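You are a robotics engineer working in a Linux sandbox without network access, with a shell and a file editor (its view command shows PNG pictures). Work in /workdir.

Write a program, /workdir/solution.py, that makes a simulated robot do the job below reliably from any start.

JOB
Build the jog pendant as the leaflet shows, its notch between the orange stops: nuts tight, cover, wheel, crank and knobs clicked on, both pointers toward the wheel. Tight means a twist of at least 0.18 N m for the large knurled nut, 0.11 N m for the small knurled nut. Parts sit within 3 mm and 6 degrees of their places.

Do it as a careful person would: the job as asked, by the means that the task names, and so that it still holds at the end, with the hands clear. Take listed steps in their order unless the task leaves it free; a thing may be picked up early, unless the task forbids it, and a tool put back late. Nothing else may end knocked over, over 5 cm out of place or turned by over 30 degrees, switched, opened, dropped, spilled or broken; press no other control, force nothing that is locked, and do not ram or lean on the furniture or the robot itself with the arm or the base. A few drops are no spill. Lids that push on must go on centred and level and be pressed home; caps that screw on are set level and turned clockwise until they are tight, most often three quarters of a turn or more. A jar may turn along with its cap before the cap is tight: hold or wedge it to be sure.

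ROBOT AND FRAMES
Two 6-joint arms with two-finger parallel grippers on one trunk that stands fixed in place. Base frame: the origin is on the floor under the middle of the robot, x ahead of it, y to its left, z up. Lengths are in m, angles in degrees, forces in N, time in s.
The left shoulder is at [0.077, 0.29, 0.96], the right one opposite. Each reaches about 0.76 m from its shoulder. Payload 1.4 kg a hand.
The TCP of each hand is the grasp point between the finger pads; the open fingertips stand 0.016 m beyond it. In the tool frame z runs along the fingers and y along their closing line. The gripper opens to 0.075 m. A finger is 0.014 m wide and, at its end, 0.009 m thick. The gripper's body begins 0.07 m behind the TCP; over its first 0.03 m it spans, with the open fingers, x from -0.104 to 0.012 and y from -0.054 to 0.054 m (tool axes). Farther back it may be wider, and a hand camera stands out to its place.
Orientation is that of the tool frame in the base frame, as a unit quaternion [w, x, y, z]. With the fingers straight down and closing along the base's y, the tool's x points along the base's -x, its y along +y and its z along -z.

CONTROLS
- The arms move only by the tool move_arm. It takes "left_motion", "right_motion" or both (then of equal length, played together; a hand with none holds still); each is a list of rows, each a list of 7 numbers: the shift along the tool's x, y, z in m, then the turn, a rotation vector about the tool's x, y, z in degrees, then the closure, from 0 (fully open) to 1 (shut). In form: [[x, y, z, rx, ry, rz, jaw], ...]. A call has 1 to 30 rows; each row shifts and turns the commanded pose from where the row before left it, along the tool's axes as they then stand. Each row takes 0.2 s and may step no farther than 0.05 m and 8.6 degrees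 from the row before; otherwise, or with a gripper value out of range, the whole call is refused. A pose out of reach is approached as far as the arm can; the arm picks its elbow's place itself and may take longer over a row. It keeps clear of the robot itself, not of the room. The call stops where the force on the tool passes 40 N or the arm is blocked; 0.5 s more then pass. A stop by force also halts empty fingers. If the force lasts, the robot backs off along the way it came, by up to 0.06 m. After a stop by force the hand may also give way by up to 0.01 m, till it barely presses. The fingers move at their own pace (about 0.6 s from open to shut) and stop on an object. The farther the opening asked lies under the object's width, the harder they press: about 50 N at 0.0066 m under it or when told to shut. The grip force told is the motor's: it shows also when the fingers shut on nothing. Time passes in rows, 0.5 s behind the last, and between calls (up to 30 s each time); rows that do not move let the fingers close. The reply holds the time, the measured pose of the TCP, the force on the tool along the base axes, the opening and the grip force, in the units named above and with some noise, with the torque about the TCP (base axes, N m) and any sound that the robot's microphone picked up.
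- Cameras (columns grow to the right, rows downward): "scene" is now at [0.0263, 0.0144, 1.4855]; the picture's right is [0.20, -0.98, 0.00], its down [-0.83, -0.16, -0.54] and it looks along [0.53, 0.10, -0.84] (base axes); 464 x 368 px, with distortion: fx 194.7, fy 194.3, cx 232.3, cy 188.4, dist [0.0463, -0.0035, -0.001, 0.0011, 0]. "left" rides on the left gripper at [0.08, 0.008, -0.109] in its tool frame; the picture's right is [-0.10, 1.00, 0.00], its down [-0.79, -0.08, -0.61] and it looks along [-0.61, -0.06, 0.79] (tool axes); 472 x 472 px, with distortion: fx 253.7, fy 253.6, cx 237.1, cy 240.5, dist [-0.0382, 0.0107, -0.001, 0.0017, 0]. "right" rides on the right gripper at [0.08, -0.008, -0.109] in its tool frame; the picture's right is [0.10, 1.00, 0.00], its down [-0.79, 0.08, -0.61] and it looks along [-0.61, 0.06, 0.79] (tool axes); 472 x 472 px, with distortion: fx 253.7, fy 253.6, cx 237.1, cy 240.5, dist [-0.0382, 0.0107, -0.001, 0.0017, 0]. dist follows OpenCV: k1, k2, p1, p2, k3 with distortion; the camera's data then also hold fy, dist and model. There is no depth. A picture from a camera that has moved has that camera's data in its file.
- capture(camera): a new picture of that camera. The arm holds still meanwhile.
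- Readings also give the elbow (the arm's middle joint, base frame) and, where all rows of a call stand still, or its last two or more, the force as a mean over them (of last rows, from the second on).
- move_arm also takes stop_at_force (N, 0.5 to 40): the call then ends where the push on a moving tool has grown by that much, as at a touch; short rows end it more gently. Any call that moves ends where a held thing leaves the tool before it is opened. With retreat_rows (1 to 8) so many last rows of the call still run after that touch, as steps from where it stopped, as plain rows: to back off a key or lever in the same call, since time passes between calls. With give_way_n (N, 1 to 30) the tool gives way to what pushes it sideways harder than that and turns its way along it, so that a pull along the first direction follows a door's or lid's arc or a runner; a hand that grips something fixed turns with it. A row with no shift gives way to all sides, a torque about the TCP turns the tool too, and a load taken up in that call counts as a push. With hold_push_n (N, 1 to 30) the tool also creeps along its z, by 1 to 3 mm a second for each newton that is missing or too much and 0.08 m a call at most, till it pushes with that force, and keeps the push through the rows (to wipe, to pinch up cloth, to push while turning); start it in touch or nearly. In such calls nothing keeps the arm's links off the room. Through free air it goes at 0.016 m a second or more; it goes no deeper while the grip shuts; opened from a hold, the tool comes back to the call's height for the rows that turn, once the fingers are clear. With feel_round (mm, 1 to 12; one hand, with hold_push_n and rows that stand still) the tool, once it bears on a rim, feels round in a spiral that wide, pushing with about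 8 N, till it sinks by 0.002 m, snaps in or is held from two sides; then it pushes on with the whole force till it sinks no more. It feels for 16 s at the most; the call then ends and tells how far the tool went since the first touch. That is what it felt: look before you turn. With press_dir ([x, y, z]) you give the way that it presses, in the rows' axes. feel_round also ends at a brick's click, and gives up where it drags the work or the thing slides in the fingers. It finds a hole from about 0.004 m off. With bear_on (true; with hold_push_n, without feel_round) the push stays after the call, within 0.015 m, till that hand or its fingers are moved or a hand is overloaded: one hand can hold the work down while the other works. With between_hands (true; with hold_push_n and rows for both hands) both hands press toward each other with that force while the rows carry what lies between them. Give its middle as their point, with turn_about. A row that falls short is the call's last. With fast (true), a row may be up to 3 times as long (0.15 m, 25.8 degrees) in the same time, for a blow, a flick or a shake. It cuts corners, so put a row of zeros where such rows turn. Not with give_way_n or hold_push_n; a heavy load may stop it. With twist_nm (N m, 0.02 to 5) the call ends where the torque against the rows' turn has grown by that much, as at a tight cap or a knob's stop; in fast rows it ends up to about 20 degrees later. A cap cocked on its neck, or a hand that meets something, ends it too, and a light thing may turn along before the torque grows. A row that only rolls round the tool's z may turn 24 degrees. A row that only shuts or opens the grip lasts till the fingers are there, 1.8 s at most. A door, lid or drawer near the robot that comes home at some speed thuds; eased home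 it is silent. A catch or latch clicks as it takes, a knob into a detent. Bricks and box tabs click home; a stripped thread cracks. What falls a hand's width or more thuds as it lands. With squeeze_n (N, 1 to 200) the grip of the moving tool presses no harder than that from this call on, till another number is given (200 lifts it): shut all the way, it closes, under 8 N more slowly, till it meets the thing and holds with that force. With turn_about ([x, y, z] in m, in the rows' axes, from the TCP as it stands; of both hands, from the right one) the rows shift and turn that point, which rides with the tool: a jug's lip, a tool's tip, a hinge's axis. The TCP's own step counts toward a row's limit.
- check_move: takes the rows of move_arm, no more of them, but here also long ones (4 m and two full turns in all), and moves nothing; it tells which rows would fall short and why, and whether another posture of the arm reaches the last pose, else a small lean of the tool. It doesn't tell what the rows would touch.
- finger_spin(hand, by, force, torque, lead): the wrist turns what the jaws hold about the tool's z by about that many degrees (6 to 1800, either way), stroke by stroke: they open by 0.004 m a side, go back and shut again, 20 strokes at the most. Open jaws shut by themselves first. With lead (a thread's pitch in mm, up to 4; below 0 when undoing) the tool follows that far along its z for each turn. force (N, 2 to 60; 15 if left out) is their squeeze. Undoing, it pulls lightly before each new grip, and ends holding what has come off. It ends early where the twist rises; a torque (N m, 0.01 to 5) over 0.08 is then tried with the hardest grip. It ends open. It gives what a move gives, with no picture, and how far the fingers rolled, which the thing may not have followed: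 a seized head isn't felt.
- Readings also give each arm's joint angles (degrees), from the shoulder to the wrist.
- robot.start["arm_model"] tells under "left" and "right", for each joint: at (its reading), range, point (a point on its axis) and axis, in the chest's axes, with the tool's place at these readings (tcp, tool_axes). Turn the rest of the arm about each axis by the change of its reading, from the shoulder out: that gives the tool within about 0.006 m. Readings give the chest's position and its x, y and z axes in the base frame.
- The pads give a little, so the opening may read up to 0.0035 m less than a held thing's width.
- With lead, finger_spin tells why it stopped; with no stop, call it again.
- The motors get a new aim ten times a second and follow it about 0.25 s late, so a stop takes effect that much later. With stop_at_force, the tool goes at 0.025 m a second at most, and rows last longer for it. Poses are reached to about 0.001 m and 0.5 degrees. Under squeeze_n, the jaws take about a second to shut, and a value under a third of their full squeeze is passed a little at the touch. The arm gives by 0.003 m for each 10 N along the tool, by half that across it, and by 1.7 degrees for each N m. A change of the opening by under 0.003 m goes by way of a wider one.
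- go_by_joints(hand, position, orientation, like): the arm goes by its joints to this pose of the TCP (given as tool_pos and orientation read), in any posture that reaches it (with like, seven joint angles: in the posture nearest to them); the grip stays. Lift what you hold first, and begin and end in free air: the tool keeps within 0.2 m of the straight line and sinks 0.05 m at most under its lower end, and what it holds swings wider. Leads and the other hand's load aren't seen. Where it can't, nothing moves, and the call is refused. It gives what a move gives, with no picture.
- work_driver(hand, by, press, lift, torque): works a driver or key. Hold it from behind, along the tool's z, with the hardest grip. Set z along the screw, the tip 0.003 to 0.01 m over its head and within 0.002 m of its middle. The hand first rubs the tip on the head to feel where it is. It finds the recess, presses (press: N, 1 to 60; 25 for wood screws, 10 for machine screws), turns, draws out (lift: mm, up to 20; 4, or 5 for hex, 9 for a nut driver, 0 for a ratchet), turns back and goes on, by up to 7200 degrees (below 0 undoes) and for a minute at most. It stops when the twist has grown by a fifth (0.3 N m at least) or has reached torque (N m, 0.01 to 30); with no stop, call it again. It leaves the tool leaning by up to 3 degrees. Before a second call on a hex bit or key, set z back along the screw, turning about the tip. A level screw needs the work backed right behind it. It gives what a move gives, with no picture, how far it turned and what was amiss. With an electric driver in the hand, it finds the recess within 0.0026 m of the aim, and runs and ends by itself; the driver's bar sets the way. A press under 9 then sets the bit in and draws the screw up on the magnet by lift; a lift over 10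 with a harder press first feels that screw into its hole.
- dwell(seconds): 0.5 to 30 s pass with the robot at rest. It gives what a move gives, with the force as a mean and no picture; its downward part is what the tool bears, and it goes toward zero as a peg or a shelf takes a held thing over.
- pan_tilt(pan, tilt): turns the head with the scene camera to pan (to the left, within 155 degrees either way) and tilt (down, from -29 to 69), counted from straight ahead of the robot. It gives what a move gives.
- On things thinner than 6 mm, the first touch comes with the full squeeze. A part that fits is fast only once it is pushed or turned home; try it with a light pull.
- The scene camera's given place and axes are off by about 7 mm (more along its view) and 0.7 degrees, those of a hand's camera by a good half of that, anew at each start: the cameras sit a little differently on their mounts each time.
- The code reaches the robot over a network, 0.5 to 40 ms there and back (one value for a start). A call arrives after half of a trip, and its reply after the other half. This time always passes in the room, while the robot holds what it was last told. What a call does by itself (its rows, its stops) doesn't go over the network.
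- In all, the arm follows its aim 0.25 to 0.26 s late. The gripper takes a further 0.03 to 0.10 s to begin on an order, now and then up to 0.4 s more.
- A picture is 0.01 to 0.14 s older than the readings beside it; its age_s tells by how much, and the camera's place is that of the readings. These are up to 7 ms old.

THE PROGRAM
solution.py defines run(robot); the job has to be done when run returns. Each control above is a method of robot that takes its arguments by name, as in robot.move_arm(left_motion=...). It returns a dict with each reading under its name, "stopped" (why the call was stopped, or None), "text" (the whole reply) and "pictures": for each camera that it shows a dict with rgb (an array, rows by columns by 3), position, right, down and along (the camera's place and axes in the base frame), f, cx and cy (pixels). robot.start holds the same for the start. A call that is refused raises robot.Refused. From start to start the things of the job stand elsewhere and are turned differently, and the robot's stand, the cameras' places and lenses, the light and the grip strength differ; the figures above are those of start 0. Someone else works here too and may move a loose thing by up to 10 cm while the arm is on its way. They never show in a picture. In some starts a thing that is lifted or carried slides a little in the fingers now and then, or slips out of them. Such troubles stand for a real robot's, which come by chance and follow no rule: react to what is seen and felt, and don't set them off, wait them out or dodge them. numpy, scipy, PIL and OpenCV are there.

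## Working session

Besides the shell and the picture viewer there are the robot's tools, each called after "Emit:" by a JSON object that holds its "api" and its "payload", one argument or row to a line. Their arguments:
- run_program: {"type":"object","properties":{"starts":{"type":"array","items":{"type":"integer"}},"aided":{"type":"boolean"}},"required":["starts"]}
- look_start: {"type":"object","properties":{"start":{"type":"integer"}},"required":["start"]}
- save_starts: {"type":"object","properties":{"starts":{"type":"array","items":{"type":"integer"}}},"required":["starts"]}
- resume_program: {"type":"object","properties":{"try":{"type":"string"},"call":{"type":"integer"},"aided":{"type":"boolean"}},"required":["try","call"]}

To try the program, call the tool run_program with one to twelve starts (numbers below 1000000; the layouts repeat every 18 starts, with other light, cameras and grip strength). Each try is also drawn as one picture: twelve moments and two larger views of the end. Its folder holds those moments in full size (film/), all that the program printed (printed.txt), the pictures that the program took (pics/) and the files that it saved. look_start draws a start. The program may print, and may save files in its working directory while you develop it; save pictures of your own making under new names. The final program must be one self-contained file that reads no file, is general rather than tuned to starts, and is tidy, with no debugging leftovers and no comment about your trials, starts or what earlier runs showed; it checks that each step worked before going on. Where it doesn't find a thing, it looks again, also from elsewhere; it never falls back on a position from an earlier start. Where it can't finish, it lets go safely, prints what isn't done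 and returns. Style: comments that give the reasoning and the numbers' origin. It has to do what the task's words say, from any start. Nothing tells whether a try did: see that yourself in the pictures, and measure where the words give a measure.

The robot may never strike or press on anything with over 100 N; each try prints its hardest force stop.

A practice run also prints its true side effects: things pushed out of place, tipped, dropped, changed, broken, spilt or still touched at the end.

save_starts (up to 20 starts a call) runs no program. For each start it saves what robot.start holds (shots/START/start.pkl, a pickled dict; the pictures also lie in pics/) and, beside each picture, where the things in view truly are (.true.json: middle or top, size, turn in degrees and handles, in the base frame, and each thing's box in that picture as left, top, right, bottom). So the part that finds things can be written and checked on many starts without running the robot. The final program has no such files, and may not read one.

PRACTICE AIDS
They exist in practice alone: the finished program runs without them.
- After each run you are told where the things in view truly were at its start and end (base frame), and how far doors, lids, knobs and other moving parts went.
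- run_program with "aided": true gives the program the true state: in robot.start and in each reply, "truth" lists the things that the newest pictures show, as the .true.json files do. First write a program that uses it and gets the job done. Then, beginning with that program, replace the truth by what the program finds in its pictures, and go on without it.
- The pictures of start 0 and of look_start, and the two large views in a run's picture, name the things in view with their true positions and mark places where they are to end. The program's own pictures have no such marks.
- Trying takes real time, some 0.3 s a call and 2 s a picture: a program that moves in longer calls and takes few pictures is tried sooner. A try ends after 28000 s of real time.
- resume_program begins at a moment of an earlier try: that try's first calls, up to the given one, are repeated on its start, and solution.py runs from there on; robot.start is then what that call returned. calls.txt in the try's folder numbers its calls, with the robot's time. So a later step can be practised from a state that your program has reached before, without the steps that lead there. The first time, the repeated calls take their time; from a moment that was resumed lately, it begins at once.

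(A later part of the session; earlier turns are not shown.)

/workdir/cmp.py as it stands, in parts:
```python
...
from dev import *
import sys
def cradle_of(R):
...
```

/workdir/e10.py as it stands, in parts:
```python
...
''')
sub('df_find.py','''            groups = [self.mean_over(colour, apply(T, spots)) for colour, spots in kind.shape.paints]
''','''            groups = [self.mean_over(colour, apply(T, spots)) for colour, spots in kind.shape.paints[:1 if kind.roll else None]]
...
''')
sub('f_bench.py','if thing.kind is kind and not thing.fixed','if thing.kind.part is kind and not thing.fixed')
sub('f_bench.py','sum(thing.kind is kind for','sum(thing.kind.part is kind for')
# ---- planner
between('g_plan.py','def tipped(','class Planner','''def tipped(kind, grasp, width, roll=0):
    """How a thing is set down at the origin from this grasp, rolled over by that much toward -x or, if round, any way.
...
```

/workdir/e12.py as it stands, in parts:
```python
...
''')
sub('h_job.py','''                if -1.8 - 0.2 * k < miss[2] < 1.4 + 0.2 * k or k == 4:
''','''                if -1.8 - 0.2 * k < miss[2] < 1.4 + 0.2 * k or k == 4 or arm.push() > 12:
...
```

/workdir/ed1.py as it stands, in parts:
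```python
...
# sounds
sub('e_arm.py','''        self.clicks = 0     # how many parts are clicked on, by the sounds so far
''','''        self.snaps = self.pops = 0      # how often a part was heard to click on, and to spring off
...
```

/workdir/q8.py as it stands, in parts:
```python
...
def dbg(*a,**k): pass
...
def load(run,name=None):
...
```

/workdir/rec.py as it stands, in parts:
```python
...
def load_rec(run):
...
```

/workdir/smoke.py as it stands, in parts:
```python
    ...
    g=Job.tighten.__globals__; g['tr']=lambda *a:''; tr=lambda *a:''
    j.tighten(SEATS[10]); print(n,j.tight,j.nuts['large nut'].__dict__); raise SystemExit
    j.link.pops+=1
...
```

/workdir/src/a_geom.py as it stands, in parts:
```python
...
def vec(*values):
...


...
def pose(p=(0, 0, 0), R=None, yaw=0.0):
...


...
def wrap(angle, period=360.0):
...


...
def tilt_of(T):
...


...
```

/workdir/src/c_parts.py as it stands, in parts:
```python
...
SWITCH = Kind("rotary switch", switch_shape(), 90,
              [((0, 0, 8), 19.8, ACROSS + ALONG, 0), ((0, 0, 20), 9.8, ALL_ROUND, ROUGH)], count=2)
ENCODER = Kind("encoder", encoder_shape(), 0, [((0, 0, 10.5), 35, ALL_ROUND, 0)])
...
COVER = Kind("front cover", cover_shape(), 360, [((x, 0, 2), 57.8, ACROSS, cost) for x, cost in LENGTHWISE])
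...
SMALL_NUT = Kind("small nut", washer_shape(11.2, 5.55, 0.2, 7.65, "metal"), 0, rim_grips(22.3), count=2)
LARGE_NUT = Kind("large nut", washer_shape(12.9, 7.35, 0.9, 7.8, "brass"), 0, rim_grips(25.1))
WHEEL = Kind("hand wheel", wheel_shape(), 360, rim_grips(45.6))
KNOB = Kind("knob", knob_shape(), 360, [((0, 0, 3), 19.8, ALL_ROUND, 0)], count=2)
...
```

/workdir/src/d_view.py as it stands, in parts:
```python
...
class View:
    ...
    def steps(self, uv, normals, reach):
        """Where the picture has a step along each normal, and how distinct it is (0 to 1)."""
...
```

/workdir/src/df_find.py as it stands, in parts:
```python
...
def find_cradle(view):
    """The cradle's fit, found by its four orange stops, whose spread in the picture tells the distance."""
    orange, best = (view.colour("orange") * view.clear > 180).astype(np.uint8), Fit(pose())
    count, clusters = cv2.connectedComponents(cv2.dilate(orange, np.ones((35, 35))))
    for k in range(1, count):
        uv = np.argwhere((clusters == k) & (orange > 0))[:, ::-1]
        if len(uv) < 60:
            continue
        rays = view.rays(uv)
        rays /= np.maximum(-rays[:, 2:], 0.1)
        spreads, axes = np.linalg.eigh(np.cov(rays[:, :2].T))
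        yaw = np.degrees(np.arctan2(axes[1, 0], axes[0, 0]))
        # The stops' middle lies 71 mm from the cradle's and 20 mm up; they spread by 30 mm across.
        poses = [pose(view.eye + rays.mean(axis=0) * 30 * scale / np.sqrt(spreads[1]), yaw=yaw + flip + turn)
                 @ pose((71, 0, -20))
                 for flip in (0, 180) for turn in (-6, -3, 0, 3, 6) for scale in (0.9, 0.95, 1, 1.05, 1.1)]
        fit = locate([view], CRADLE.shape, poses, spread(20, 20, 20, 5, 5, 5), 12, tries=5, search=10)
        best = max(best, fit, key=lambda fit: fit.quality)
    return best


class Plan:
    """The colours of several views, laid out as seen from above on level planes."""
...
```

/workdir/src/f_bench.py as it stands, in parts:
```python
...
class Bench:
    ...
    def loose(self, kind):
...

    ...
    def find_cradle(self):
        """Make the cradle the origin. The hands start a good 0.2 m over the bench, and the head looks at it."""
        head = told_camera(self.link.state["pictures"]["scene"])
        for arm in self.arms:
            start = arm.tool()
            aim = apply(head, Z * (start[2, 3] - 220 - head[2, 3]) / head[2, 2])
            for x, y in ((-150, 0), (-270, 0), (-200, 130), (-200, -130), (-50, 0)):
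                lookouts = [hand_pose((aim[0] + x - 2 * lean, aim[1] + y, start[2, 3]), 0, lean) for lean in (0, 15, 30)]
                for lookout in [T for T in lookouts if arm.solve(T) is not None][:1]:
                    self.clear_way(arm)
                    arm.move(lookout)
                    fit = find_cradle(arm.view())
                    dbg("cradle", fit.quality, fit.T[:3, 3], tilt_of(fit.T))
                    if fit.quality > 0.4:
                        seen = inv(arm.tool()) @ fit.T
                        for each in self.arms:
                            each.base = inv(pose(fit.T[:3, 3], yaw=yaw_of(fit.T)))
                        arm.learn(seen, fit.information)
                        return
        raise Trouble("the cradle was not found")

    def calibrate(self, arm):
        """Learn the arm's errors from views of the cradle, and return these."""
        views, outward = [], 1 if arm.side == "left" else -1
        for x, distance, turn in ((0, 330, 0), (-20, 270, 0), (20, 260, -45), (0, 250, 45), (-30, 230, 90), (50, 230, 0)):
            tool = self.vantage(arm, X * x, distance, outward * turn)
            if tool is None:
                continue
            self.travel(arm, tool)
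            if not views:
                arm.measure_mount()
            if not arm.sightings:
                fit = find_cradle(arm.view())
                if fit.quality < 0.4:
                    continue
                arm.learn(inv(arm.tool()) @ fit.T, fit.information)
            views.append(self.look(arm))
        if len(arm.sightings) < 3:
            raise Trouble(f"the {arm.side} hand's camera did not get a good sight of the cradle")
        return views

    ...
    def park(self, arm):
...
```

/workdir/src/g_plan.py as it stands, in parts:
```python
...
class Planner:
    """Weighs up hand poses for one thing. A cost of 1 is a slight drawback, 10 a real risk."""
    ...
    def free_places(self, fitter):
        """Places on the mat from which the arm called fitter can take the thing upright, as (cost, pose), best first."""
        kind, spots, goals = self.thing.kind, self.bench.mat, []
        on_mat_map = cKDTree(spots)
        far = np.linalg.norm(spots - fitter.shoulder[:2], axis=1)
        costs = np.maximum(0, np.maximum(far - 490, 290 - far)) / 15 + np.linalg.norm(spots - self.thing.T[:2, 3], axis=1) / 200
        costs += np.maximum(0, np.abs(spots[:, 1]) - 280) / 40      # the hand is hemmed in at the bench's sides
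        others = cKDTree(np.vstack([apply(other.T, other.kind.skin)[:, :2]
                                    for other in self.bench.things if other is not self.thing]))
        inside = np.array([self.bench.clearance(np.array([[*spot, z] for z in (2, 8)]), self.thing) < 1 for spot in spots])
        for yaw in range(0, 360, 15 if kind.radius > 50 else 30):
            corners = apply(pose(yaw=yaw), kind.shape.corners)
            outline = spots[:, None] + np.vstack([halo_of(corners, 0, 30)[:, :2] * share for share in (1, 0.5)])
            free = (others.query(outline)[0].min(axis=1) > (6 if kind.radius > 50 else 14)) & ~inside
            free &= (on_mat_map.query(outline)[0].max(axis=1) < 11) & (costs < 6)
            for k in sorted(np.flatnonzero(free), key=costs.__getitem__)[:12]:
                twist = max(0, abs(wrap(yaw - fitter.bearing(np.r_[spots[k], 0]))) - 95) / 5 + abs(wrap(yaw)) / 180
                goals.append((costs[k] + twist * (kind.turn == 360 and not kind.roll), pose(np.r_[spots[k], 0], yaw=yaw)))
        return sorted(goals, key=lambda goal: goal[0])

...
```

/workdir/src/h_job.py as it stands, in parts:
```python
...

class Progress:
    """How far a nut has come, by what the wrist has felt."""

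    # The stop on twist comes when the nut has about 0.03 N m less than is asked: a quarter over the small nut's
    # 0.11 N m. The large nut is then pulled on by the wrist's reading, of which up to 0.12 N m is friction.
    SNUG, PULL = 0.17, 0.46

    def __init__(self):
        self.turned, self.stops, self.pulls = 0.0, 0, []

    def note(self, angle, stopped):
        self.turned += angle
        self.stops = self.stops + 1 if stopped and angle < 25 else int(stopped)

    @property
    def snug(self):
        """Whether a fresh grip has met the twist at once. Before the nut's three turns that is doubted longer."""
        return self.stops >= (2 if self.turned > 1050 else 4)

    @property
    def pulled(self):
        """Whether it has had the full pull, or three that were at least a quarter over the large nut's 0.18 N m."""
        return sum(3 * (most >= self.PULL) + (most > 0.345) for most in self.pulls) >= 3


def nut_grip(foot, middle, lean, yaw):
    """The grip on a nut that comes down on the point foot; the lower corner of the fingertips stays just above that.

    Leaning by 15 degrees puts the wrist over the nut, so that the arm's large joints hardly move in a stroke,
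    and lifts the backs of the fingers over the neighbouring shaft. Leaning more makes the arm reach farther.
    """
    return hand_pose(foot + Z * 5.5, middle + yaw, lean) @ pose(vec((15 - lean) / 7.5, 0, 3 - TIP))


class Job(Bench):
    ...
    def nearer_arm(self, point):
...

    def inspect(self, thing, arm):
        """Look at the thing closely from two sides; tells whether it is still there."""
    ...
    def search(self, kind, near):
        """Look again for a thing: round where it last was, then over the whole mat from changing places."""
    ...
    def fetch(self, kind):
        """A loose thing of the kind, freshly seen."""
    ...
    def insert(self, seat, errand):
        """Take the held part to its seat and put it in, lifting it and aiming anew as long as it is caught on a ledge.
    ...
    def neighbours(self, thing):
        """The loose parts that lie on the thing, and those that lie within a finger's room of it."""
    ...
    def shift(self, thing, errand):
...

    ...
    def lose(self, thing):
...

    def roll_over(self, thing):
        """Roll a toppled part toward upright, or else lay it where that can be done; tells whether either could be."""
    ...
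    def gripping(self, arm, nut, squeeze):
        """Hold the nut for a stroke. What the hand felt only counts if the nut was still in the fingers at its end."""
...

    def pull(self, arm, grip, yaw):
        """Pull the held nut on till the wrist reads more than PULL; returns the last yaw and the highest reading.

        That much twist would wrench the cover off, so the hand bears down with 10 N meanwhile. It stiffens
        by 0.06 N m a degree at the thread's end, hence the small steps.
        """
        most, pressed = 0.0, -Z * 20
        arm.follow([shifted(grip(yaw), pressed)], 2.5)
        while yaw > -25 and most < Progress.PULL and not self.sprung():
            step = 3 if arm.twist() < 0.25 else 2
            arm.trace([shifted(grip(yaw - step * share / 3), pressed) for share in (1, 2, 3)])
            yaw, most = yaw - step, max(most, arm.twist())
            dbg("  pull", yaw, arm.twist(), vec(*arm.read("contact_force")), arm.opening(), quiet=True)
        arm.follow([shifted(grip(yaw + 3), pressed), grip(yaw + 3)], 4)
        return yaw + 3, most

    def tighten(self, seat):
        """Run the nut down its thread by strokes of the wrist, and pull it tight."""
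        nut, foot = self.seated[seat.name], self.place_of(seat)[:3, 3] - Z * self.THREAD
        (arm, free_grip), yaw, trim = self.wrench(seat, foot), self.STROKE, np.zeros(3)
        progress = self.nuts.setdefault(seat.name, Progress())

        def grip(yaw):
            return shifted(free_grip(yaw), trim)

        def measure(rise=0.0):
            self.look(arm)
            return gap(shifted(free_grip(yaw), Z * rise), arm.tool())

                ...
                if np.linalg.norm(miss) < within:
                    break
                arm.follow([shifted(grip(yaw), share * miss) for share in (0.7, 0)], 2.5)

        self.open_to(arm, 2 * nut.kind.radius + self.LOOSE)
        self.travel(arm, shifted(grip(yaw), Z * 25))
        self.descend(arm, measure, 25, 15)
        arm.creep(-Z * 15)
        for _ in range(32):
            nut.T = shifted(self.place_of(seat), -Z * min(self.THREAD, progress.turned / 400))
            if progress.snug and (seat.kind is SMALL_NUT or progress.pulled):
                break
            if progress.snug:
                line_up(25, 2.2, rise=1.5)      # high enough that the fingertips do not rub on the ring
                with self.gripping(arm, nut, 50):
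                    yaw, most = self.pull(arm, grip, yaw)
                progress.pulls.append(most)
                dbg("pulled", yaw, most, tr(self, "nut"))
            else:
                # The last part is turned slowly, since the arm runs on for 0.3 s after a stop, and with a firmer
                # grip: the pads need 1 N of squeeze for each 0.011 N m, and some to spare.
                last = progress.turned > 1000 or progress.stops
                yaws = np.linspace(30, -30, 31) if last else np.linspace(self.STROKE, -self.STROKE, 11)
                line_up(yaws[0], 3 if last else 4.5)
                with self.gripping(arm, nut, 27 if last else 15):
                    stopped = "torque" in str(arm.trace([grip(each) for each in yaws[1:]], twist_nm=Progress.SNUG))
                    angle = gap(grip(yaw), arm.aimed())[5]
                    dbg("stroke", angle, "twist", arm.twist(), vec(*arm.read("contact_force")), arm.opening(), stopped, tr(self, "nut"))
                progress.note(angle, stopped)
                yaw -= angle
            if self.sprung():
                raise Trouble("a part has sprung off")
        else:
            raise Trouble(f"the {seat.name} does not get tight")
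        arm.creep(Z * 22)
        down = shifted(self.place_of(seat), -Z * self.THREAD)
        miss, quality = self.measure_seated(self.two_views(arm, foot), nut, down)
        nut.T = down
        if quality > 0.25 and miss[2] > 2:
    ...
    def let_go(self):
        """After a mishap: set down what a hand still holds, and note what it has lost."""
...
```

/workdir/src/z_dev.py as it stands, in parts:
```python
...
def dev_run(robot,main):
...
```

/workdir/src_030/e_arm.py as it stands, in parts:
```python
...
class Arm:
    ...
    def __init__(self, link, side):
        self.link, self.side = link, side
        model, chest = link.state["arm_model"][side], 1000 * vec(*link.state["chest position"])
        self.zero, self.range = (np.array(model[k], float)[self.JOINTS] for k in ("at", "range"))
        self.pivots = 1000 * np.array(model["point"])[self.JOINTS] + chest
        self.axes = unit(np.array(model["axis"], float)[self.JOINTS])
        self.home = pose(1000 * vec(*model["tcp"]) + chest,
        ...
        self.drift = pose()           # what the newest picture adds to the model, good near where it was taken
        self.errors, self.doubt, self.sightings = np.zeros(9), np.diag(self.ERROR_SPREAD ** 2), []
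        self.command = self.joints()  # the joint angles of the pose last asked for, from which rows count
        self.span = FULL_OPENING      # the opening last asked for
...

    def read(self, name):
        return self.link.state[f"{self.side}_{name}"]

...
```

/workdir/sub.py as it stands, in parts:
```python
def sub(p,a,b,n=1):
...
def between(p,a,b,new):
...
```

View /workdir/v/a.png

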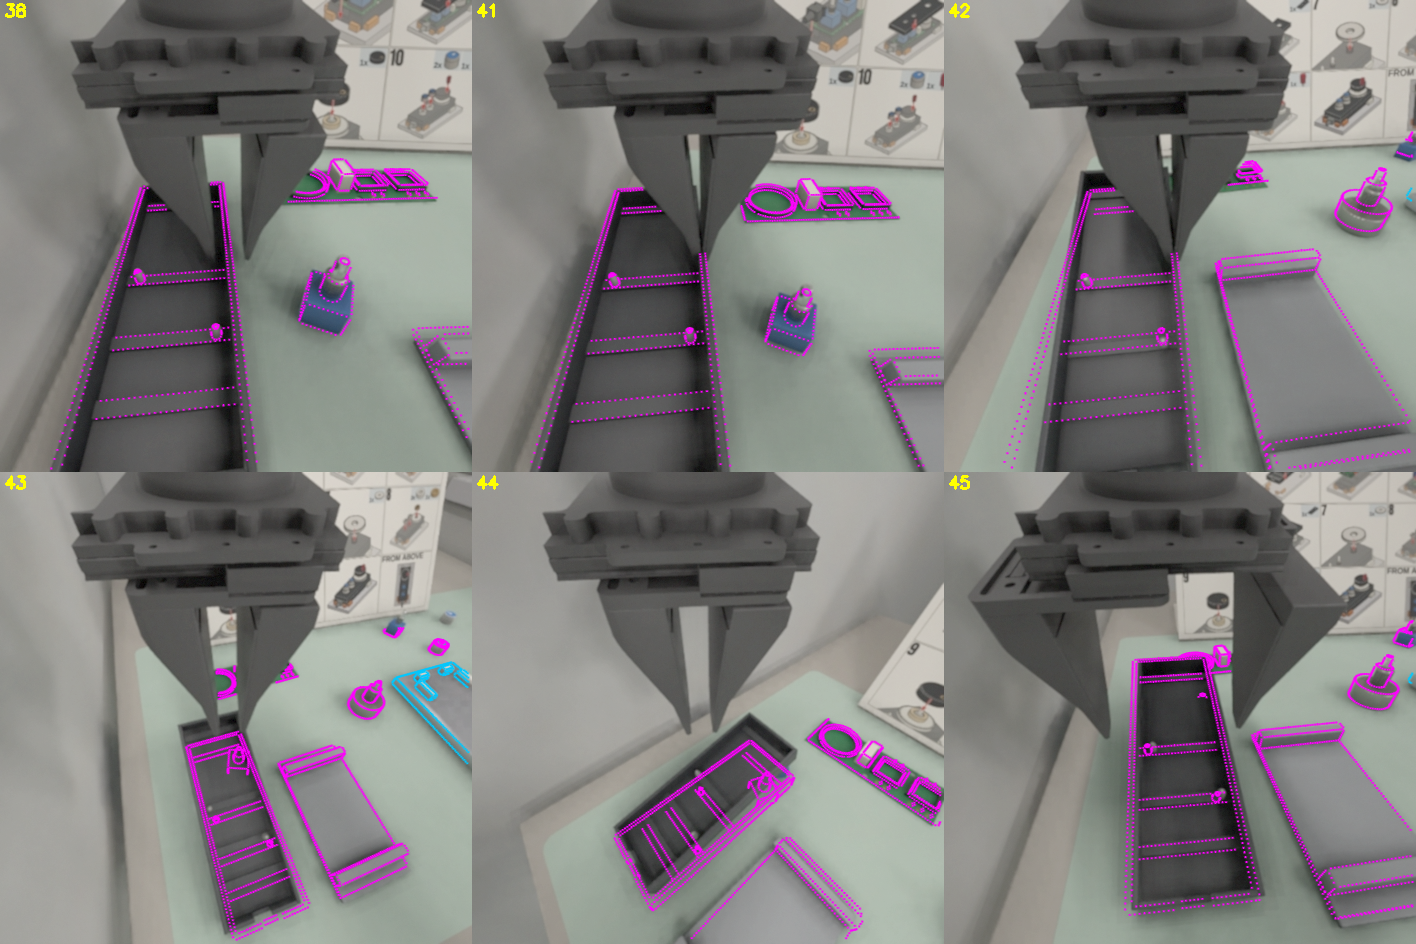

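```bash
cd /workdir; cat > e13.py <<'E'
from sub import *
sub('g_plan.py','''[:, :2] * share for share in (1, 0.5)])''','''[:, :2] * share
                                                  for share in ((1, 0.75, 0.5, 0.25) if kind.radius > 20 else (1, 0.5))])''')
sub('df_find.py','''        best = max(best, fit, key=lambda fit: fit.quality)
    return best


class Plan''','''        if fit.quality > best.quality and tilt_of(fit.T) < 15:      # seen from afar, a flat thing also fits tipped over
            best = fit
    return best


class Plan''')
sub('f_bench.py','((-150, 0), (-270, 0), (-200, 130), (-200, -130), (-50, 0))','((-150, 0), (-60, 0), (-270, 0), (-200, 130), (-200, -130))')
sub('f_bench.py','''        if len(arm.sightings) < 3:
            raise Trouble''','''        if len(arm.sightings) < 3:
            arm.forget()
            raise Trouble''')
sub('e_arm.py','''        self.errors, self.doubt, self.sightings = np.zeros(9), np.diag(self.ERROR_SPREAD ** 2), []
''','''        self.forget()
''')
sub('e_arm.py','''    def read(self, name):
''','''    def forget(self):
        """Know nothing of the errors."""
        self.errors, self.doubt, self.sightings = np.zeros(9), np.diag(self.ERROR_SPREAD ** 2), []

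    def read(self, name):
''')
between('h_job.py','class Progress:','def nut_grip','''class Progress:
    """How far a nut has come, by what the wrist has felt.

    It is run down till the twist stops a stroke, and then pulled on by the wrist's reading. About 0.12 N m of
    that is the joints' friction, and now and then much more; so it takes several pulls, each with a fresh grip.
    """

    SNUG = 0.17
    # The squeeze, the reading at which a pull counts and that at which it ends, and the number of pulls. The pads
    # slip at 0.011 N m for each newton of squeeze, which saves the thread.
    PULLS = {SMALL_NUT: (30, 0.25, 0.34, 2), LARGE_NUT: (50, 0.36, 0.5, 3)}

    def __init__(self, kind):
        self.squeeze, self.firm, self.full, self.needed = self.PULLS[kind]
        self.turned, self.snug, self.pulls = 0.0, False, 0

    def note_pull(self, most):
        self.snug = most > self.firm
        self.pulls = self.pulls + 1 if self.snug else 0

    @property
    def tight(self):
        """Before the nut has had its three turns, that is doubted longer."""
        return self.pulls >= self.needed + 2 * (self.turned < 1050)


''')
between('h_job.py','    def pull(self, arm, grip, yaw):','        most, pressed','''    def pull(self, arm, grip, yaw, full):
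        """Pull the held nut on till the wrist reads the full twist; returns the last yaw and the highest reading.

        That much twist would wrench the cover off, so the hand bears down with 10 N meanwhile. It stiffens
        by 0.06 N m a degree at the thread's end, hence the small steps.
        """
''')
sub('h_job.py','while yaw > -25 and most < Progress.PULL and','while yaw > -5 and most < full and')
sub('h_job.py','self.nuts.setdefault(seat.name, Progress())','self.nuts.setdefault(seat.name, Progress(seat.kind))')
sub('h_job.py','''            if progress.snug and (seat.kind is SMALL_NUT or progress.pulled):''','''            if progress.tight:''')
sub('h_job.py','''        for _ in range(32):
            nut.T''','''        for _ in range(36):
            nut.T''')
sub('h_job.py','''                with self.gripping(arm, nut, 50):
                    yaw, most = self.pull(arm, grip, yaw)
                progress.pulls.append(most)
''','''                with self.gripping(arm, nut, progress.squeeze):
                    yaw, most = self.pull(arm, grip, yaw, progress.full)
                progress.note_pull(most)
''')
sub('h_job.py','''                # The last part is turned slowly, since the arm runs on for 0.3 s after a stop, and with a firmer
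                # grip: the pads need 1 N of squeeze for each 0.011 N m, and some to spare.
                last = progress.turned > 1000 or progress.stops
''','''                # The last part is turned with a firmer grip, and slowly: the arm runs on for 0.3 s after a stop.
                last = progress.turned > 1000
''')
sub('h_job.py','''                progress.note(angle, stopped)
                yaw -= angle
''','''                progress.turned, progress.snug, yaw = progress.turned + angle, stopped, yaw - angle
''')
sub('h_job.py','# high enough that the fingertips do not rub on the ring','# so that the fingertips do not rub on what is under it')
E
python3 e13.py
python3 - <<'E'
import sys; sys.path.insert(0,'/workdir')
from rec import *
M={}
for run,inj in (('033_start11','switch'),('029_start1','knob'),('029_start3','flip'),('029_start8','encoder'),('029_start12','large')):
    s=load_rec(run)['log'][0][2]; M[tuple(s['left_tool_pos'][:2]+s['right_tool_pos'][:2])]=inj
print(M)
open('/workdir/t_inj.py','w').write('''INJ=%r
def say(*a): dbg('SAY',*a)
def topple(job,kind):
    thing=job.fetch(kind)
    if job.neighbours(thing)[0]: return say('rider')
    P=Planner(job,thing); old=kind.slack,kind.turn; kind.slack,kind.turn=32,0
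    e=P.best(P.free_places(job.arms[0]),30,60,True,90); kind.slack,kind.turn=old
    if e is None: return say('no topple',kind.name)
    job.shift(thing,e); thing.T=pose(e.goal[:3,3]*(1,1,0)); job.park(e.arm); job.lose(thing); job.facing=e.goal[:3,2]
    say('toppled',kind.name); return True
def inject(job):
    s=job.link.robot.start; key=vec(*s['left_tool_pos'][:2],*s['right_tool_pos'][:2])
    inj=[v for k,v in INJ.items() if np.abs(key-k).max()<0.003]
    if not inj: return
    kind=dict(switch=SWITCH,knob=KNOB,flip=SMALL_NUT,encoder=ENCODER,large=LARGE_NUT)[inj[0]]
    if topple(job,kind) and inj[0]=='flip':
        job.facing=-job.facing
        for _ in range(3):
            job.search(kind,job.last_seen.pop(kind,None)); fallen=[t for t in job.loose(kind) if t.kind.roll]
            if not(fallen and job.inspect(fallen[0],job.nearer_arm(fallen[0].middle+Y*-40))): break
            job.roll_over(fallen[0])
        say('flipped',[t['tilt'] for t in job.link.state['truth'] if 'small kn' in t['name']])
_survey=Job.survey; DONE=[]
def survey(job,*a):
    _survey(job,*a)
    if not DONE:
        DONE.append(1)
        try: inject(job)
        except Trouble as t: say('TROUBLE',t); job.let_go()
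Job.survey=survey
_run=run
def run(robot): dev_run(robot,_run)
'''%M)
E
sed -i "s/j.nuts\['large nut'\].__dict__/j.nuts['large nut'].__dict__/" smoke.py; python3 smoke.py | tail -3; ./build.sh t_inj.py; python3 - <<'E'
import sys; sys.path.insert(0,'/workdir')
from q8 import *
import time
j,R=load('033_start2','shell on')
for t in j.things:
    if t.kind in(COVER,WHEEL):
        t0=time.time(); g=Planner(j,t).free_places(j.arms[0]); print(t.kind.name,len(g),time.time()-t0)
E
rm -rf runs/02[0-8]_* runs/01* runs/00*; df -h . | tail -1
```

```text
{(0.3254, 0.2212, 0.2978, -0.4046): 'switch', (0.3195, 0.0898, 0.2874, -0.1686): 'knob', (0.2179, 0.5102, 0.2946, -0.4108): 'flip', (0.3081, 0.1297, 0.2609, -0.4651): 'encoder', (0.3418, 0.1925, 0.2627, -0.4601): 'large'}
[126] {'near nut', 'large nut', 'far nut'} {'squeeze': 50, 'firm': 0.36, 'full': 0.5, 'needed': 3, 'turned': np.float64(1105.9737378408433), 'snug': True, 'pulls': 3}
front cover 118 6.651834487915039
hand wheel 144 4.355524778366089
/dev/vda        252G  4.4G   77G   6% /
```

Emit:
{"api": "run_program", "payload": {
  "starts": [11,1,3,8,12,7],
  "aided": true
}}

```text
start 11: the program ran to its end; ended at 2630 s after 1633 calls; force stops 0; side effects: none; picture: runs/034_start11/film.png
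truly, at the start (base frame, m): back shell middle [0.362, 0.299, 0.749], turned 109.0 degrees; circuit board middle [0.425, 0.492, 0.758], turned -20.0 degrees; rotary switch middle [0.556, 0.261, 0.76], turned -143.0 degrees; rotary switch middle [0.331, 0.512, 0.76], turned 135.0 degrees; cable gland middle [0.477, 0.558, 0.747], turned 137.0 degrees; scale ring middle [0.296, 0.01, 0.753], turned 31.0 degrees; front cover middle [0.359, 0.051, 0.746], turned -85.0 degrees; large knurled nut middle [0.389, -0.028, 0.744], turned -118.0 degrees; hand wheel middle [0.579, 0.083, 0.747], turned -91.0 degrees; crank handle middle [0.501, -0.148, 0.753], turned -95.0 degrees; small knurled nut middle [0.439, -0.038, 0.744], turned -97.0 degrees; small knurled nut middle [0.45, -0.12, 0.744], turned -96.0 degrees; selector knob middle [0.505, 0.078, 0.748], turned 39.0 degrees; selector knob middle [0.538, -0.019, 0.748], turned -100.0 degrees; handwheel pendant middle [0.41, -0.568, 1.022], turned -94.0 degrees; assembly cradle middle [0.4, 0.18, 0.752], turned -90.0 degrees
truly, at the end (base frame, m): back shell middle [0.401, 0.179, 0.763], turned -90.0 degrees; cable gland middle [0.312, 0.18, 0.765], turned -90.0 degrees; scale ring middle [0.447, 0.179, 0.788], turned 145.0 degrees; front cover middle [0.401, 0.179, 0.779], turned -91.0 degrees; hand wheel middle [0.447, 0.179, 0.807], turned -90.0 degrees; crank handle middle [0.447, 0.164, 0.819], turned -50.0 degrees; small knurled nut middle [0.357, 0.18, 0.789], turned -85.0 degrees; small knurled nut middle [0.391, 0.18, 0.789], turned -169.0 degrees; selector knob middle [0.357, 0.18, 0.801], turned -90.0 degrees; selector knob middle [0.391, 0.18, 0.801], turned -89.0 degrees; board rest middle [0.379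, 0.405, 0.748], turned -93.0 degrees; assembly cradle middle [0.4, 0.18, 0.752], turned -90.0 degrees; handwheel pendant middle [0.41, -0.568, 1.022], turned -94.0 degrees; crank block middle [0.33, -0.11, 0.747], turned -90.0 degrees; pendant cord middle [0.539, -0.437, 1.065]; ring peg middle [0.335, -0.025, 0.748], turned -90.0 degrees
truly, parts that move: step knob turns from 0 (shut) to -90 (open) degrees: -0 at the start, -0 to -0 on the way, -0 at the end; axis knob turns from 0 (shut) to -135 (open) degrees: -0 at the start, -0 to -0 on the way, -0 at the end
The pendant is built.
real 3222 cpu 450

start 1: the program ran to its end; ended at 2527 s after 1584 calls; force stops 0; side effects: none; picture: runs/034_start1/film.png
truly, at the start (base frame, m): back shell middle [0.447, 0.16, 0.749], turned -92.0 degrees; circuit board middle [0.407, 0.379, 0.749], turned -96.0 degrees; round encoder middle [0.577, 0.355, 0.763], turned 45.0 degrees; rotary switch middle [0.516, 0.251, 0.76], turned -25.0 degrees; rotary switch middle [0.615, 0.25, 0.76], turned 113.0 degrees; cable gland middle [0.586, 0.181, 0.747], turned 9.0 degrees; scale ring middle [0.377, -0.298, 0.75], turned -162.0 degrees; front cover middle [0.419, -0.071, 0.746], turned -89.0 degrees; large knurled nut middle [0.534, -0.072, 0.744], turned 126.0 degrees; hand wheel middle [0.544, -0.162, 0.747], turned -93.0 degrees; crank handle middle [0.438, -0.229, 0.753], turned -153.0 degrees; small knurled nut middle [0.48, -0.251, 0.744], turned -54.0 degrees; small knurled nut middle [0.437, -0.143, 0.744], turned 173.0 degrees; selector knob middle [0.595, -0.041, 0.748], turned -173.0 degrees; selector knob middle [0.485, -0.147, 0.748], turned 54.0 degrees; assembly cradle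 middle [0.45, 0.03, 0.752], turned -90.0 degrees
truly, at the end (base frame, m): back shell middle [0.45, 0.03, 0.763], turned -90.0 degrees; cable gland middle [0.361, 0.031, 0.765], turned -90.0 degrees; scale ring middle [0.495, 0.03, 0.788], turned 22.0 degrees; front cover middle [0.45, 0.03, 0.779], turned -91.0 degrees; hand wheel middle [0.496, 0.029, 0.807], turned -91.0 degrees; crank handle middle [0.495, 0.014, 0.819], turned -139.0 degrees; small knurled nut middle [0.44, 0.031, 0.789], turned -10.0 degrees; small knurled nut middle [0.406, 0.031, 0.789], turned -140.0 degrees; selector knob middle [0.406, 0.031, 0.801], turned -92.0 degrees; selector knob middle [0.44, 0.031, 0.801], turned -91.0 degrees; crank block middle [0.375, -0.254, 0.747], turned -80.0 degrees; board rest middle [0.425, 0.24, 0.748], turned -90.0 degrees; ring peg middle [0.385, -0.175, 0.748], turned -90.0 degrees; assembly cradle middle [0.45, 0.03, 0.752], turned -90.0 degrees; handwheel pendant middle [0.459, -0.718, 1.022], turned -94.0 degrees; pendant cord middle [0.589, -0.587, 1.065]
The pendant is built.
real 3203 cpu 429

start 3: the program ran to its end; ended at 2664 s after 1611 calls; force stops 0; side effects: none; picture: runs/034_start3/film.png
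truly, at the start (base frame, m): back shell middle [0.511, 0.278, 0.749], turned -91.0 degrees; circuit board middle [0.446, 0.39, 0.765], turned -117.0 degrees; round encoder middle [0.667, 0.41, 0.763], turned -123.0 degrees; rotary switch middle [0.442, 0.53, 0.76], turned 92.0 degrees; rotary switch middle [0.584, 0.444, 0.76], turned -179.0 degrees; cable gland middle [0.583, 0.156, 0.747], turned -3.0 degrees; scale ring middle [0.354, -0.17, 0.743], turned 130.0 degrees; front cover middle [0.415, 0.084, 0.746], turned -90.0 degrees; large knurled nut middle [0.461, -0.061, 0.744], turned -79.0 degrees; hand wheel middle [0.533, -0.012, 0.747], turned -117.0 degrees; small knurled nut middle [0.428, -0.111, 0.744], turned -84.0 degrees; small knurled nut middle [0.532, -0.107, 0.744], turned 138.0 degrees; selector knob middle [0.536, 0.084, 0.748], turned -82.0 degrees; selector knob middle [0.577, 0.045, 0.748], turned -94.0 degrees; step knob middle [0.402, -0.559, 1.001], turned to -0.0 degrees (shut 0.0, open -90.0); axis knob middle [0.431, -0.556, 1.03], turned to -0.0 degrees (shut 0.0, open -135.0)
truly, at the end (base frame, m): back shell middle [0.45, 0.18, 0.763], turned -90.0 degrees; cable gland middle [0.361, 0.18, 0.765], turned -90.0 degrees; scale ring middle [0.496, 0.178, 0.788], turned -111.0 degrees; front cover middle [0.45, 0.18, 0.779], turned -91.0 degrees; hand wheel middle [0.496, 0.179, 0.807], turned -92.0 degrees; crank handle middle [0.495, 0.164, 0.819], turned 21.0 degrees; small knurled nut middle [0.44, 0.18, 0.789], turned 176.0 degrees; small knurled nut middle [0.406, 0.181, 0.789], turned -177.0 degrees; selector knob middle [0.406, 0.181, 0.801], turned -91.0 degrees; selector knob middle [0.44, 0.18, 0.801], turned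 -90.0 degrees; handwheel pendant middle [0.46, -0.568, 1.022], turned -94.0 degrees; assembly cradle middle [0.45, 0.18, 0.752], turned -90.0 degrees; board rest middle [0.462, 0.409, 0.748], turned -105.0 degrees; crank block middle [0.38, -0.11, 0.747], turned -90.0 degrees; pendant cord middle [0.589, -0.437, 1.065]; ring peg middle [0.385, -0.025, 0.748], turned -90.0 degrees
truly, parts that move: step knob turns from 0 (shut) to -90 (open) degrees: -0 at the start, -0 to -0 on the way, -0 at the end; axis knob turns from 0 (shut) to -135 (open) degrees: -0 at the start, -0 to -0 on the way, -0 at the end
The pendant is built.
real 3232 cpu 441

start 8: the program ran to its end; ended at 2861 s after 1880 calls; force stops 0; side effects: none; picture: runs/034_start8/film.png
truly, at the start (base frame, m): back shell middle [0.424, 0.192, 0.749], turned -89.0 degrees; circuit board middle [0.409, 0.423, 0.757], turned 80.0 degrees; round encoder middle [0.565, 0.028, 0.763], turned -128.0 degrees; rotary switch middle [0.638, 0.302, 0.76], turned 48.0 degrees; rotary switch middle [0.302, 0.38, 0.76], turned -164.0 degrees; scale ring middle [0.458, -0.226, 0.749], turned 161.0 degrees; front cover middle [0.361, -0.044, 0.746], turned -90.0 degrees; large knurled nut middle [0.399, -0.129, 0.744], turned -58.0 degrees; hand wheel middle [0.552, -0.149, 0.747], turned 112.0 degrees; crank handle middle [0.447, -0.14, 0.753], turned 41.0 degrees; small knurled nut middle [0.383, -0.232, 0.744], turned -28.0 degrees; small knurled nut middle [0.44, -0.215, 0.744], turned -158.0 degrees; selector knob middle [0.495, -0.021, 0.748], turned -97.0 degrees; selector knob middle [0.488, -0.13, 0.748], turned -67.0 degrees; assembly cradle middle [0.4, 0.08, 0.752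], turned -90.0 degrees; board rest middle [0.375, 0.29, 0.748], turned -90.0 degrees
truly, at the end (base frame, m): back shell middle [0.377, 0.078, 0.769], turned -102.0 degrees; round encoder middle [0.424, 0.068, 0.789], turned -60.0 degrees; rotary switch middle [0.369, 0.079, 0.79], turned 78.0 degrees; cable gland middle [0.29, 0.096, 0.777], turned -102.0 degrees; scale ring middle [0.423, 0.068, 0.791], turned 163.0 degrees; front cover middle [0.378, 0.078, 0.785], turned -102.0 degrees; large knurled nut middle [0.399, -0.129, 0.744], turned -58.0 degrees; hand wheel middle [0.552, -0.149, 0.747], turned 112.0 degrees; small knurled nut middle [0.376, -0.002, 0.744], turned 64.0 degrees; small knurled nut middle [0.439, -0.215, 0.744], turned -158.0 degrees; selector knob middle [0.495, -0.021, 0.748], turned -97.0 degrees; selector knob middle [0.488, -0.13, 0.748], turned -67.0 degrees; board rest middle [0.375, 0.29, 0.748], turned -90.0 degrees; crank block middle [0.33, -0.21, 0.747], turned -90.0 degrees; ring peg middle [0.335, -0.125, 0.748], turned -90.0 degrees; assembly cradle middle [0.4, 0.08, 0.752], turned -90.0 degrees
Stopped, because the near nut does not go into its place.
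Not done: near nut, far nut, large nut, wheel, near knob, far knob, crank.
real 4260 cpu 546

start 12: the program ran to its end; ended at 2211 s after 1402 calls; force stops 0; side effects: none; picture: runs/034_start12/film.png
truly, at the start (base frame, m): back shell middle [0.371, 0.2, 0.749], turned -91.0 degrees; circuit board middle [0.548, 0.205, 0.749], turned 166.0 degrees; round encoder middle [0.421, 0.367, 0.763], turned 21.0 degrees; rotary switch middle [0.478, 0.268, 0.76], turned -140.0 degrees; rotary switch middle [0.332, 0.394, 0.76], turned 36.0 degrees; cable gland middle [0.436, 0.432, 0.747], turned -123.0 degrees; scale ring middle [0.378, -0.133, 0.749], turned -138.0 degrees; front cover middle [0.372, -0.044, 0.746], turned -89.0 degrees; large knurled nut middle [0.406, -0.152, 0.744], turned -104.0 degrees; hand wheel middle [0.551, -0.137, 0.747], turned -102.0 degrees; crank handle middle [0.382, -0.212, 0.753], turned -153.0 degrees; small knurled nut middle [0.5, -0.206, 0.744], turned -95.0 degrees; small knurled nut middle [0.435, -0.236, 0.744], turned -58.0 degrees; selector knob middle [0.562, -0.016, 0.748], turned 140.0 degrees; selector knob middle [0.473, -0.147, 0.748], turned -74.0 degrees; board rest middle [0.375, 0.29, 0.748], turned -90.0 degrees
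truly, at the end (base frame, m): back shell middle [0.4, 0.08, 0.763], turned -90.0 degrees; cable gland middle [0.311, 0.079, 0.765], turned -90.0 degrees; scale ring middle [0.446, 0.079, 0.788], turned -103.0 degrees; front cover middle [0.4, 0.08, 0.779], turned -90.0 degrees; large knurled nut middle [0.446, 0.079, 0.795], turned -98.0 degrees; hand wheel middle [0.446, 0.08, 0.807], turned -88.0 degrees; crank handle middle [0.447, 0.064, 0.819], turned -122.0 degrees; small knurled nut middle [0.356, 0.08, 0.789], turned -108.0 degrees; small knurled nut middle [0.39, 0.08, 0.789], turned -28.0 degrees; selector knob middle [0.39, 0.08, 0.801], turned -90.0 degrees; selector knob middle [0.356, 0.08, 0.801], turned -90.0 degrees; crank block middle [0.33, -0.21, 0.747], turned -90.0 degrees; board rest middle [0.375, 0.29, 0.748], turned -90.0 degrees; ring peg middle [0.335, -0.125, 0.748], turned -90.0 degrees; assembly cradle middle [0.4, 0.08, 0.752], turned -90.0 degrees; pendant cord middle [0.539, -0.537, 1.065]
The pendant is built.
real 2931 cpu 341

start 7: the program ran to its end; ended at 3091 s after 1872 calls; force stops 0; side effects: none; picture: runs/034_start7/film.png
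truly, at the start (base frame, m): back shell middle [0.367, 0.218, 0.749], turned -93.0 degrees; circuit board middle [0.426, 0.316, 0.765], turned -87.0 degrees; round encoder middle [0.536, 0.244, 0.763], turned -47.0 degrees; rotary switch middle [0.543, 0.172, 0.76], turned 175.0 degrees; rotary switch middle [0.529, 0.429, 0.76], turned 168.0 degrees; cable gland middle [0.415, 0.397, 0.747], turned 58.0 degrees; scale ring middle [0.442, -0.123, 0.754], turned -40.0 degrees; front cover middle [0.398, -0.031, 0.746], turned -86.0 degrees; large knurled nut middle [0.427, -0.115, 0.744], turned -103.0 degrees; hand wheel middle [0.488, -0.112, 0.747], turned -97.0 degrees; crank handle middle [0.605, -0.135, 0.753], turned 46.0 degrees; small knurled nut middle [0.396, -0.223, 0.744], turned -81.0 degrees; small knurled nut middle [0.448, -0.206, 0.744], turned 98.0 degrees; selector knob middle [0.564, 0.024, 0.748], turned -80.0 degrees; selector knob middle [0.56, -0.045, 0.748], turned -92.0 degrees; crank block middle [0.33, -0.21, 0.747], turned -90.0 degrees
truly, at the end (base frame, m): back shell middle [0.4, 0.08, 0.763], turned -90.0 degrees; cable gland middle [0.311, 0.08, 0.765], turned -90.0 degrees; scale ring middle [0.446, 0.078, 0.788], turned 83.0 degrees; front cover middle [0.4, 0.08, 0.779], turned -92.0 degrees; large knurled nut middle [0.446, 0.078, 0.795], turned -113.0 degrees; hand wheel middle [0.446, 0.078, 0.807], turned -93.0 degrees; crank handle middle [0.445, 0.063, 0.819], turned 73.0 degrees; small knurled nut middle [0.39, 0.081, 0.789], turned -51.0 degrees; small knurled nut middle [0.356, 0.082, 0.789], turned -160.0 degrees; selector knob middle [0.356, 0.082, 0.801], turned -93.0 degrees; selector knob middle [0.39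, 0.081, 0.801], turned -93.0 degrees; crank block middle [0.33, -0.21, 0.747], turned -90.0 degrees; board rest middle [0.425, 0.315, 0.748], turned -87.0 degrees; ring peg middle [0.335, -0.125, 0.748], turned -90.0 degrees; assembly cradle middle [0.4, 0.08, 0.752], turned -90.0 degrees; pendant cord middle [0.539, -0.537, 1.065]
The pendant is built.
real 4008 cpu 507
```

```bash
cd /workdir; cat > q41.py <<'E'
# nut's true angle after each pull
from cmp import *
for run in sys.argv[1:]:
    R=load_rec(run); C=cradle_of(R); tot={}; last={}; out={0:[],1:[],2:[]}; most=0; pulling=False
    for i,(n,k,r) in enumerate(R['log']):
        for t in r.get('truth',[]):
            p=np.array(t['centre'])*1000-C[:3,3]
            if 47<p[2]<60 and abs(p[1])<6 and 'nut' in t['name']:
                j=int(np.argmin(abs(p[0]-np.array([-44,-10,46]))))
                if j in tot: tot[j]+=wrap(last[j]-t['yaw'])
                last[j]=t['yaw']
        if n!='move_arm': continue
        s='left' if 'left_motion' in k else 'right'; x=np.array(r[s+'_tool_pos'])*1000-C[:3,3]; j=int(np.argmin(abs(x[0]-np.array([-44,-10,46]))))
        if k.get('squeeze_n')==15 and j not in tot and j in last: tot[j]=0
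        if k.get('twist_nm') and r['stopped'] and j in tot: out[j].append('S%d'%tot[j])
        if 'pop' in str(r.get('heard')) and j in tot: out[j].append('POP')
        if k.get('squeeze_n') in(30,50): pulling,most,cnt=True,0,0
        if pulling: most=max(most,r[s+'_wrist_torque'][2]); cnt+=1
        if pulling and k.get('squeeze_n')==200: pulling=False; out[j].append('%d(%.2f/%d)'%(tot.get(j,0),most,cnt-4))
    print(run,' | '.join(' '.join(out[j]) for j in out))
E
python3 q41.py $(ls runs | grep ^034) | cut -c1-300; for r in runs/034*; do echo == $r; grep -h "TROUBLE\|SAY\|Traceback\|Error\| roll \|relay.*tipped\|40 N" $r/log.txt | cut -c1-150; tail -1 $r/log.txt | cut -c1-100; done
```

```text
034_start1 S1076 POP 1082(0.30/10) POP 1083(0.35/10) | S1074 1079(0.35/3) 1079(0.36/3) | S1086 1101(0.39/12) 1103(0.57/2) POP 1105(0.47/3)
034_start11 S1080 POP 1080(0.26/2) 1080(0.39/3) | S1074 POP 1081(0.32/7) 1080(0.46/6) | S1086 1102(0.46/13) 1104(0.45/12) 1106(0.42/13)
034_start12 S1080 1080(0.37/10) 1080(0.34/10) | S1072 1079(0.35/10) 1079(0.40/8) | S1087 1103(0.50/8) 1106(0.54/8) 1107(0.54/9)
034_start3 S1072 POP 1082(0.24/9) S1081 1081(0.38/9) 1081(0.36/9) | S1074 1080(0.31/11) 1080(0.34/3) | S1086 1102(0.46/13) 1103(0.59/2) 1104(0.58/2)
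034_start7 S1080 POP 1080(0.30/11) POP 1082(0.19/3) S1082 POP 1082(0.29/4) 1082(0.35/5) | S1080 1079(0.30/12) POP 1080(0.38/4) S1080 S1080 1080(0.35/4) 1080(0.34/4) 1080(0.39/4) POP 1081(0.32/4) S1081 1081(0.36/3) POP 1081(0.29/4) 1079(0.26/11) 1080(0.30/11) | S1090 1097(0.35/11) S1098 1099(0.43/12)
034_start8  |  | 
== runs/034_start1
  78  133s SAY no topple knob
 348  545s TROUBLE the encoder is no longer where it was
 853 1345s TROUBLE a part has sprung off
 911 1425s TROUBLE a part has sprung off
1275 2049s TROUBLE a part has sprung off
1581 2520s seated crank 0.57 [-0.8 -0.2 0.7 0.8 -0.0 -0.0] [45.8 -15.7 66.6] [True, True, True] #508
== runs/034_start11
 114  205s SAY toppled rotary switch
 246  419s roll rotary switch tipped by 90 degrees 6.64
 246  419s relay rotary switch tipped by 90 degrees left 6.64 [164.2 130.0 9.0] 0.00 lean 20.00 tilt 70.00
 862 1365s TROUBLE a part has sprung off
1097 1758s TROUBLE a part has sprung off
1487 2409s TROUBLE the knob is no longer where it was
1630 2623s seated crank 0.53 [0.4 -0.1 0.7 0.1 0.3 -0.0] [46.3 -15.8 66.6] [True, True, True] #539
== runs/034_start12
  74  134s SAY rider
1399 2202s seated crank 0.59 [-0.1 0.5 -0.1 2.3 3.0 -0.0] [46.7 -14.8 65.9] [True, True, True] #459
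== runs/034_start3
  50   71s TROUBLE the right arm was stopped: out of reach
 111  208s SAY TROUBLE the fingers did not get the small nut properly
 787 1308s TROUBLE a part has sprung off
1607 2656s seated crank 0.57 [-0.2 0.5 0.0 0.8 2.3 0.0] [45.4 -15.0 66.0] [True, True, True] #513
== runs/034_start7
 423  664s TROUBLE the left arm was stopped: stopped in row 7 (left hand): the held thing left the tool; the commanded pose is now the measured one
 712 1146s TROUBLE the fingers have slipped off the small nut
 770 1238s TROUBLE a part has sprung off
1001 1634s TROUBLE a part has sprung off
1032 1688s TROUBLE the far nut is not down
1078 1764s TROUBLE the fingers have slipped off the small nut
1095 1795s TROUBLE the fingers have slipped off the small nut
1161 1897s TROUBLE a part has sprung off
1189 1951s TROUBLE the far nut is not down
1209 1984s TROUBLE the fingers have slipped off the small nut
1252 2052s TROUBLE a part has sprung off
1869 3083s seated crank 0.57 [-0.0 0.6 -0.1 3.1 2.9 0.0] [44.5 -16.0 65.8] [True, True, True] #573
== runs/034_start8
 105  207s SAY toppled encoder
 338  572s roll encoder tipped by 118 degrees 9.92
 338  572s relay encoder tipped by 118 degrees left 9.92 [159.5 100.0 15.0] 0.00 lean 30.00 tilt 80.00
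 665 1073s TROUBLE the right arm was stopped: out of reach
 781 1253s TROUBLE the near nut does not sit in its place
 879 1389s TROUBLE the near nut does not sit in its place
 904 1424s TROUBLE the fingers are not round the small nut
 933 1466s TROUBLE the fingers are not round the small nut
1101 1718s TROUBLE the near nut does not go into its place
1226 1906s TROUBLE the near nut does not sit in its place
1402 2158s TROUBLE the near nut no longer shows where the fingers held it
1489 2295s TROUBLE the near nut does not sit in its place
1660 2534s TROUBLE the near nut does not go into its place
1865 2826s TROUBLE the near nut does not go into its place
1872 2845s hold 0.61 0.61 [0.0 -0.0 0.1 -0.0 0.4 0.0] open 22.00 #653
```

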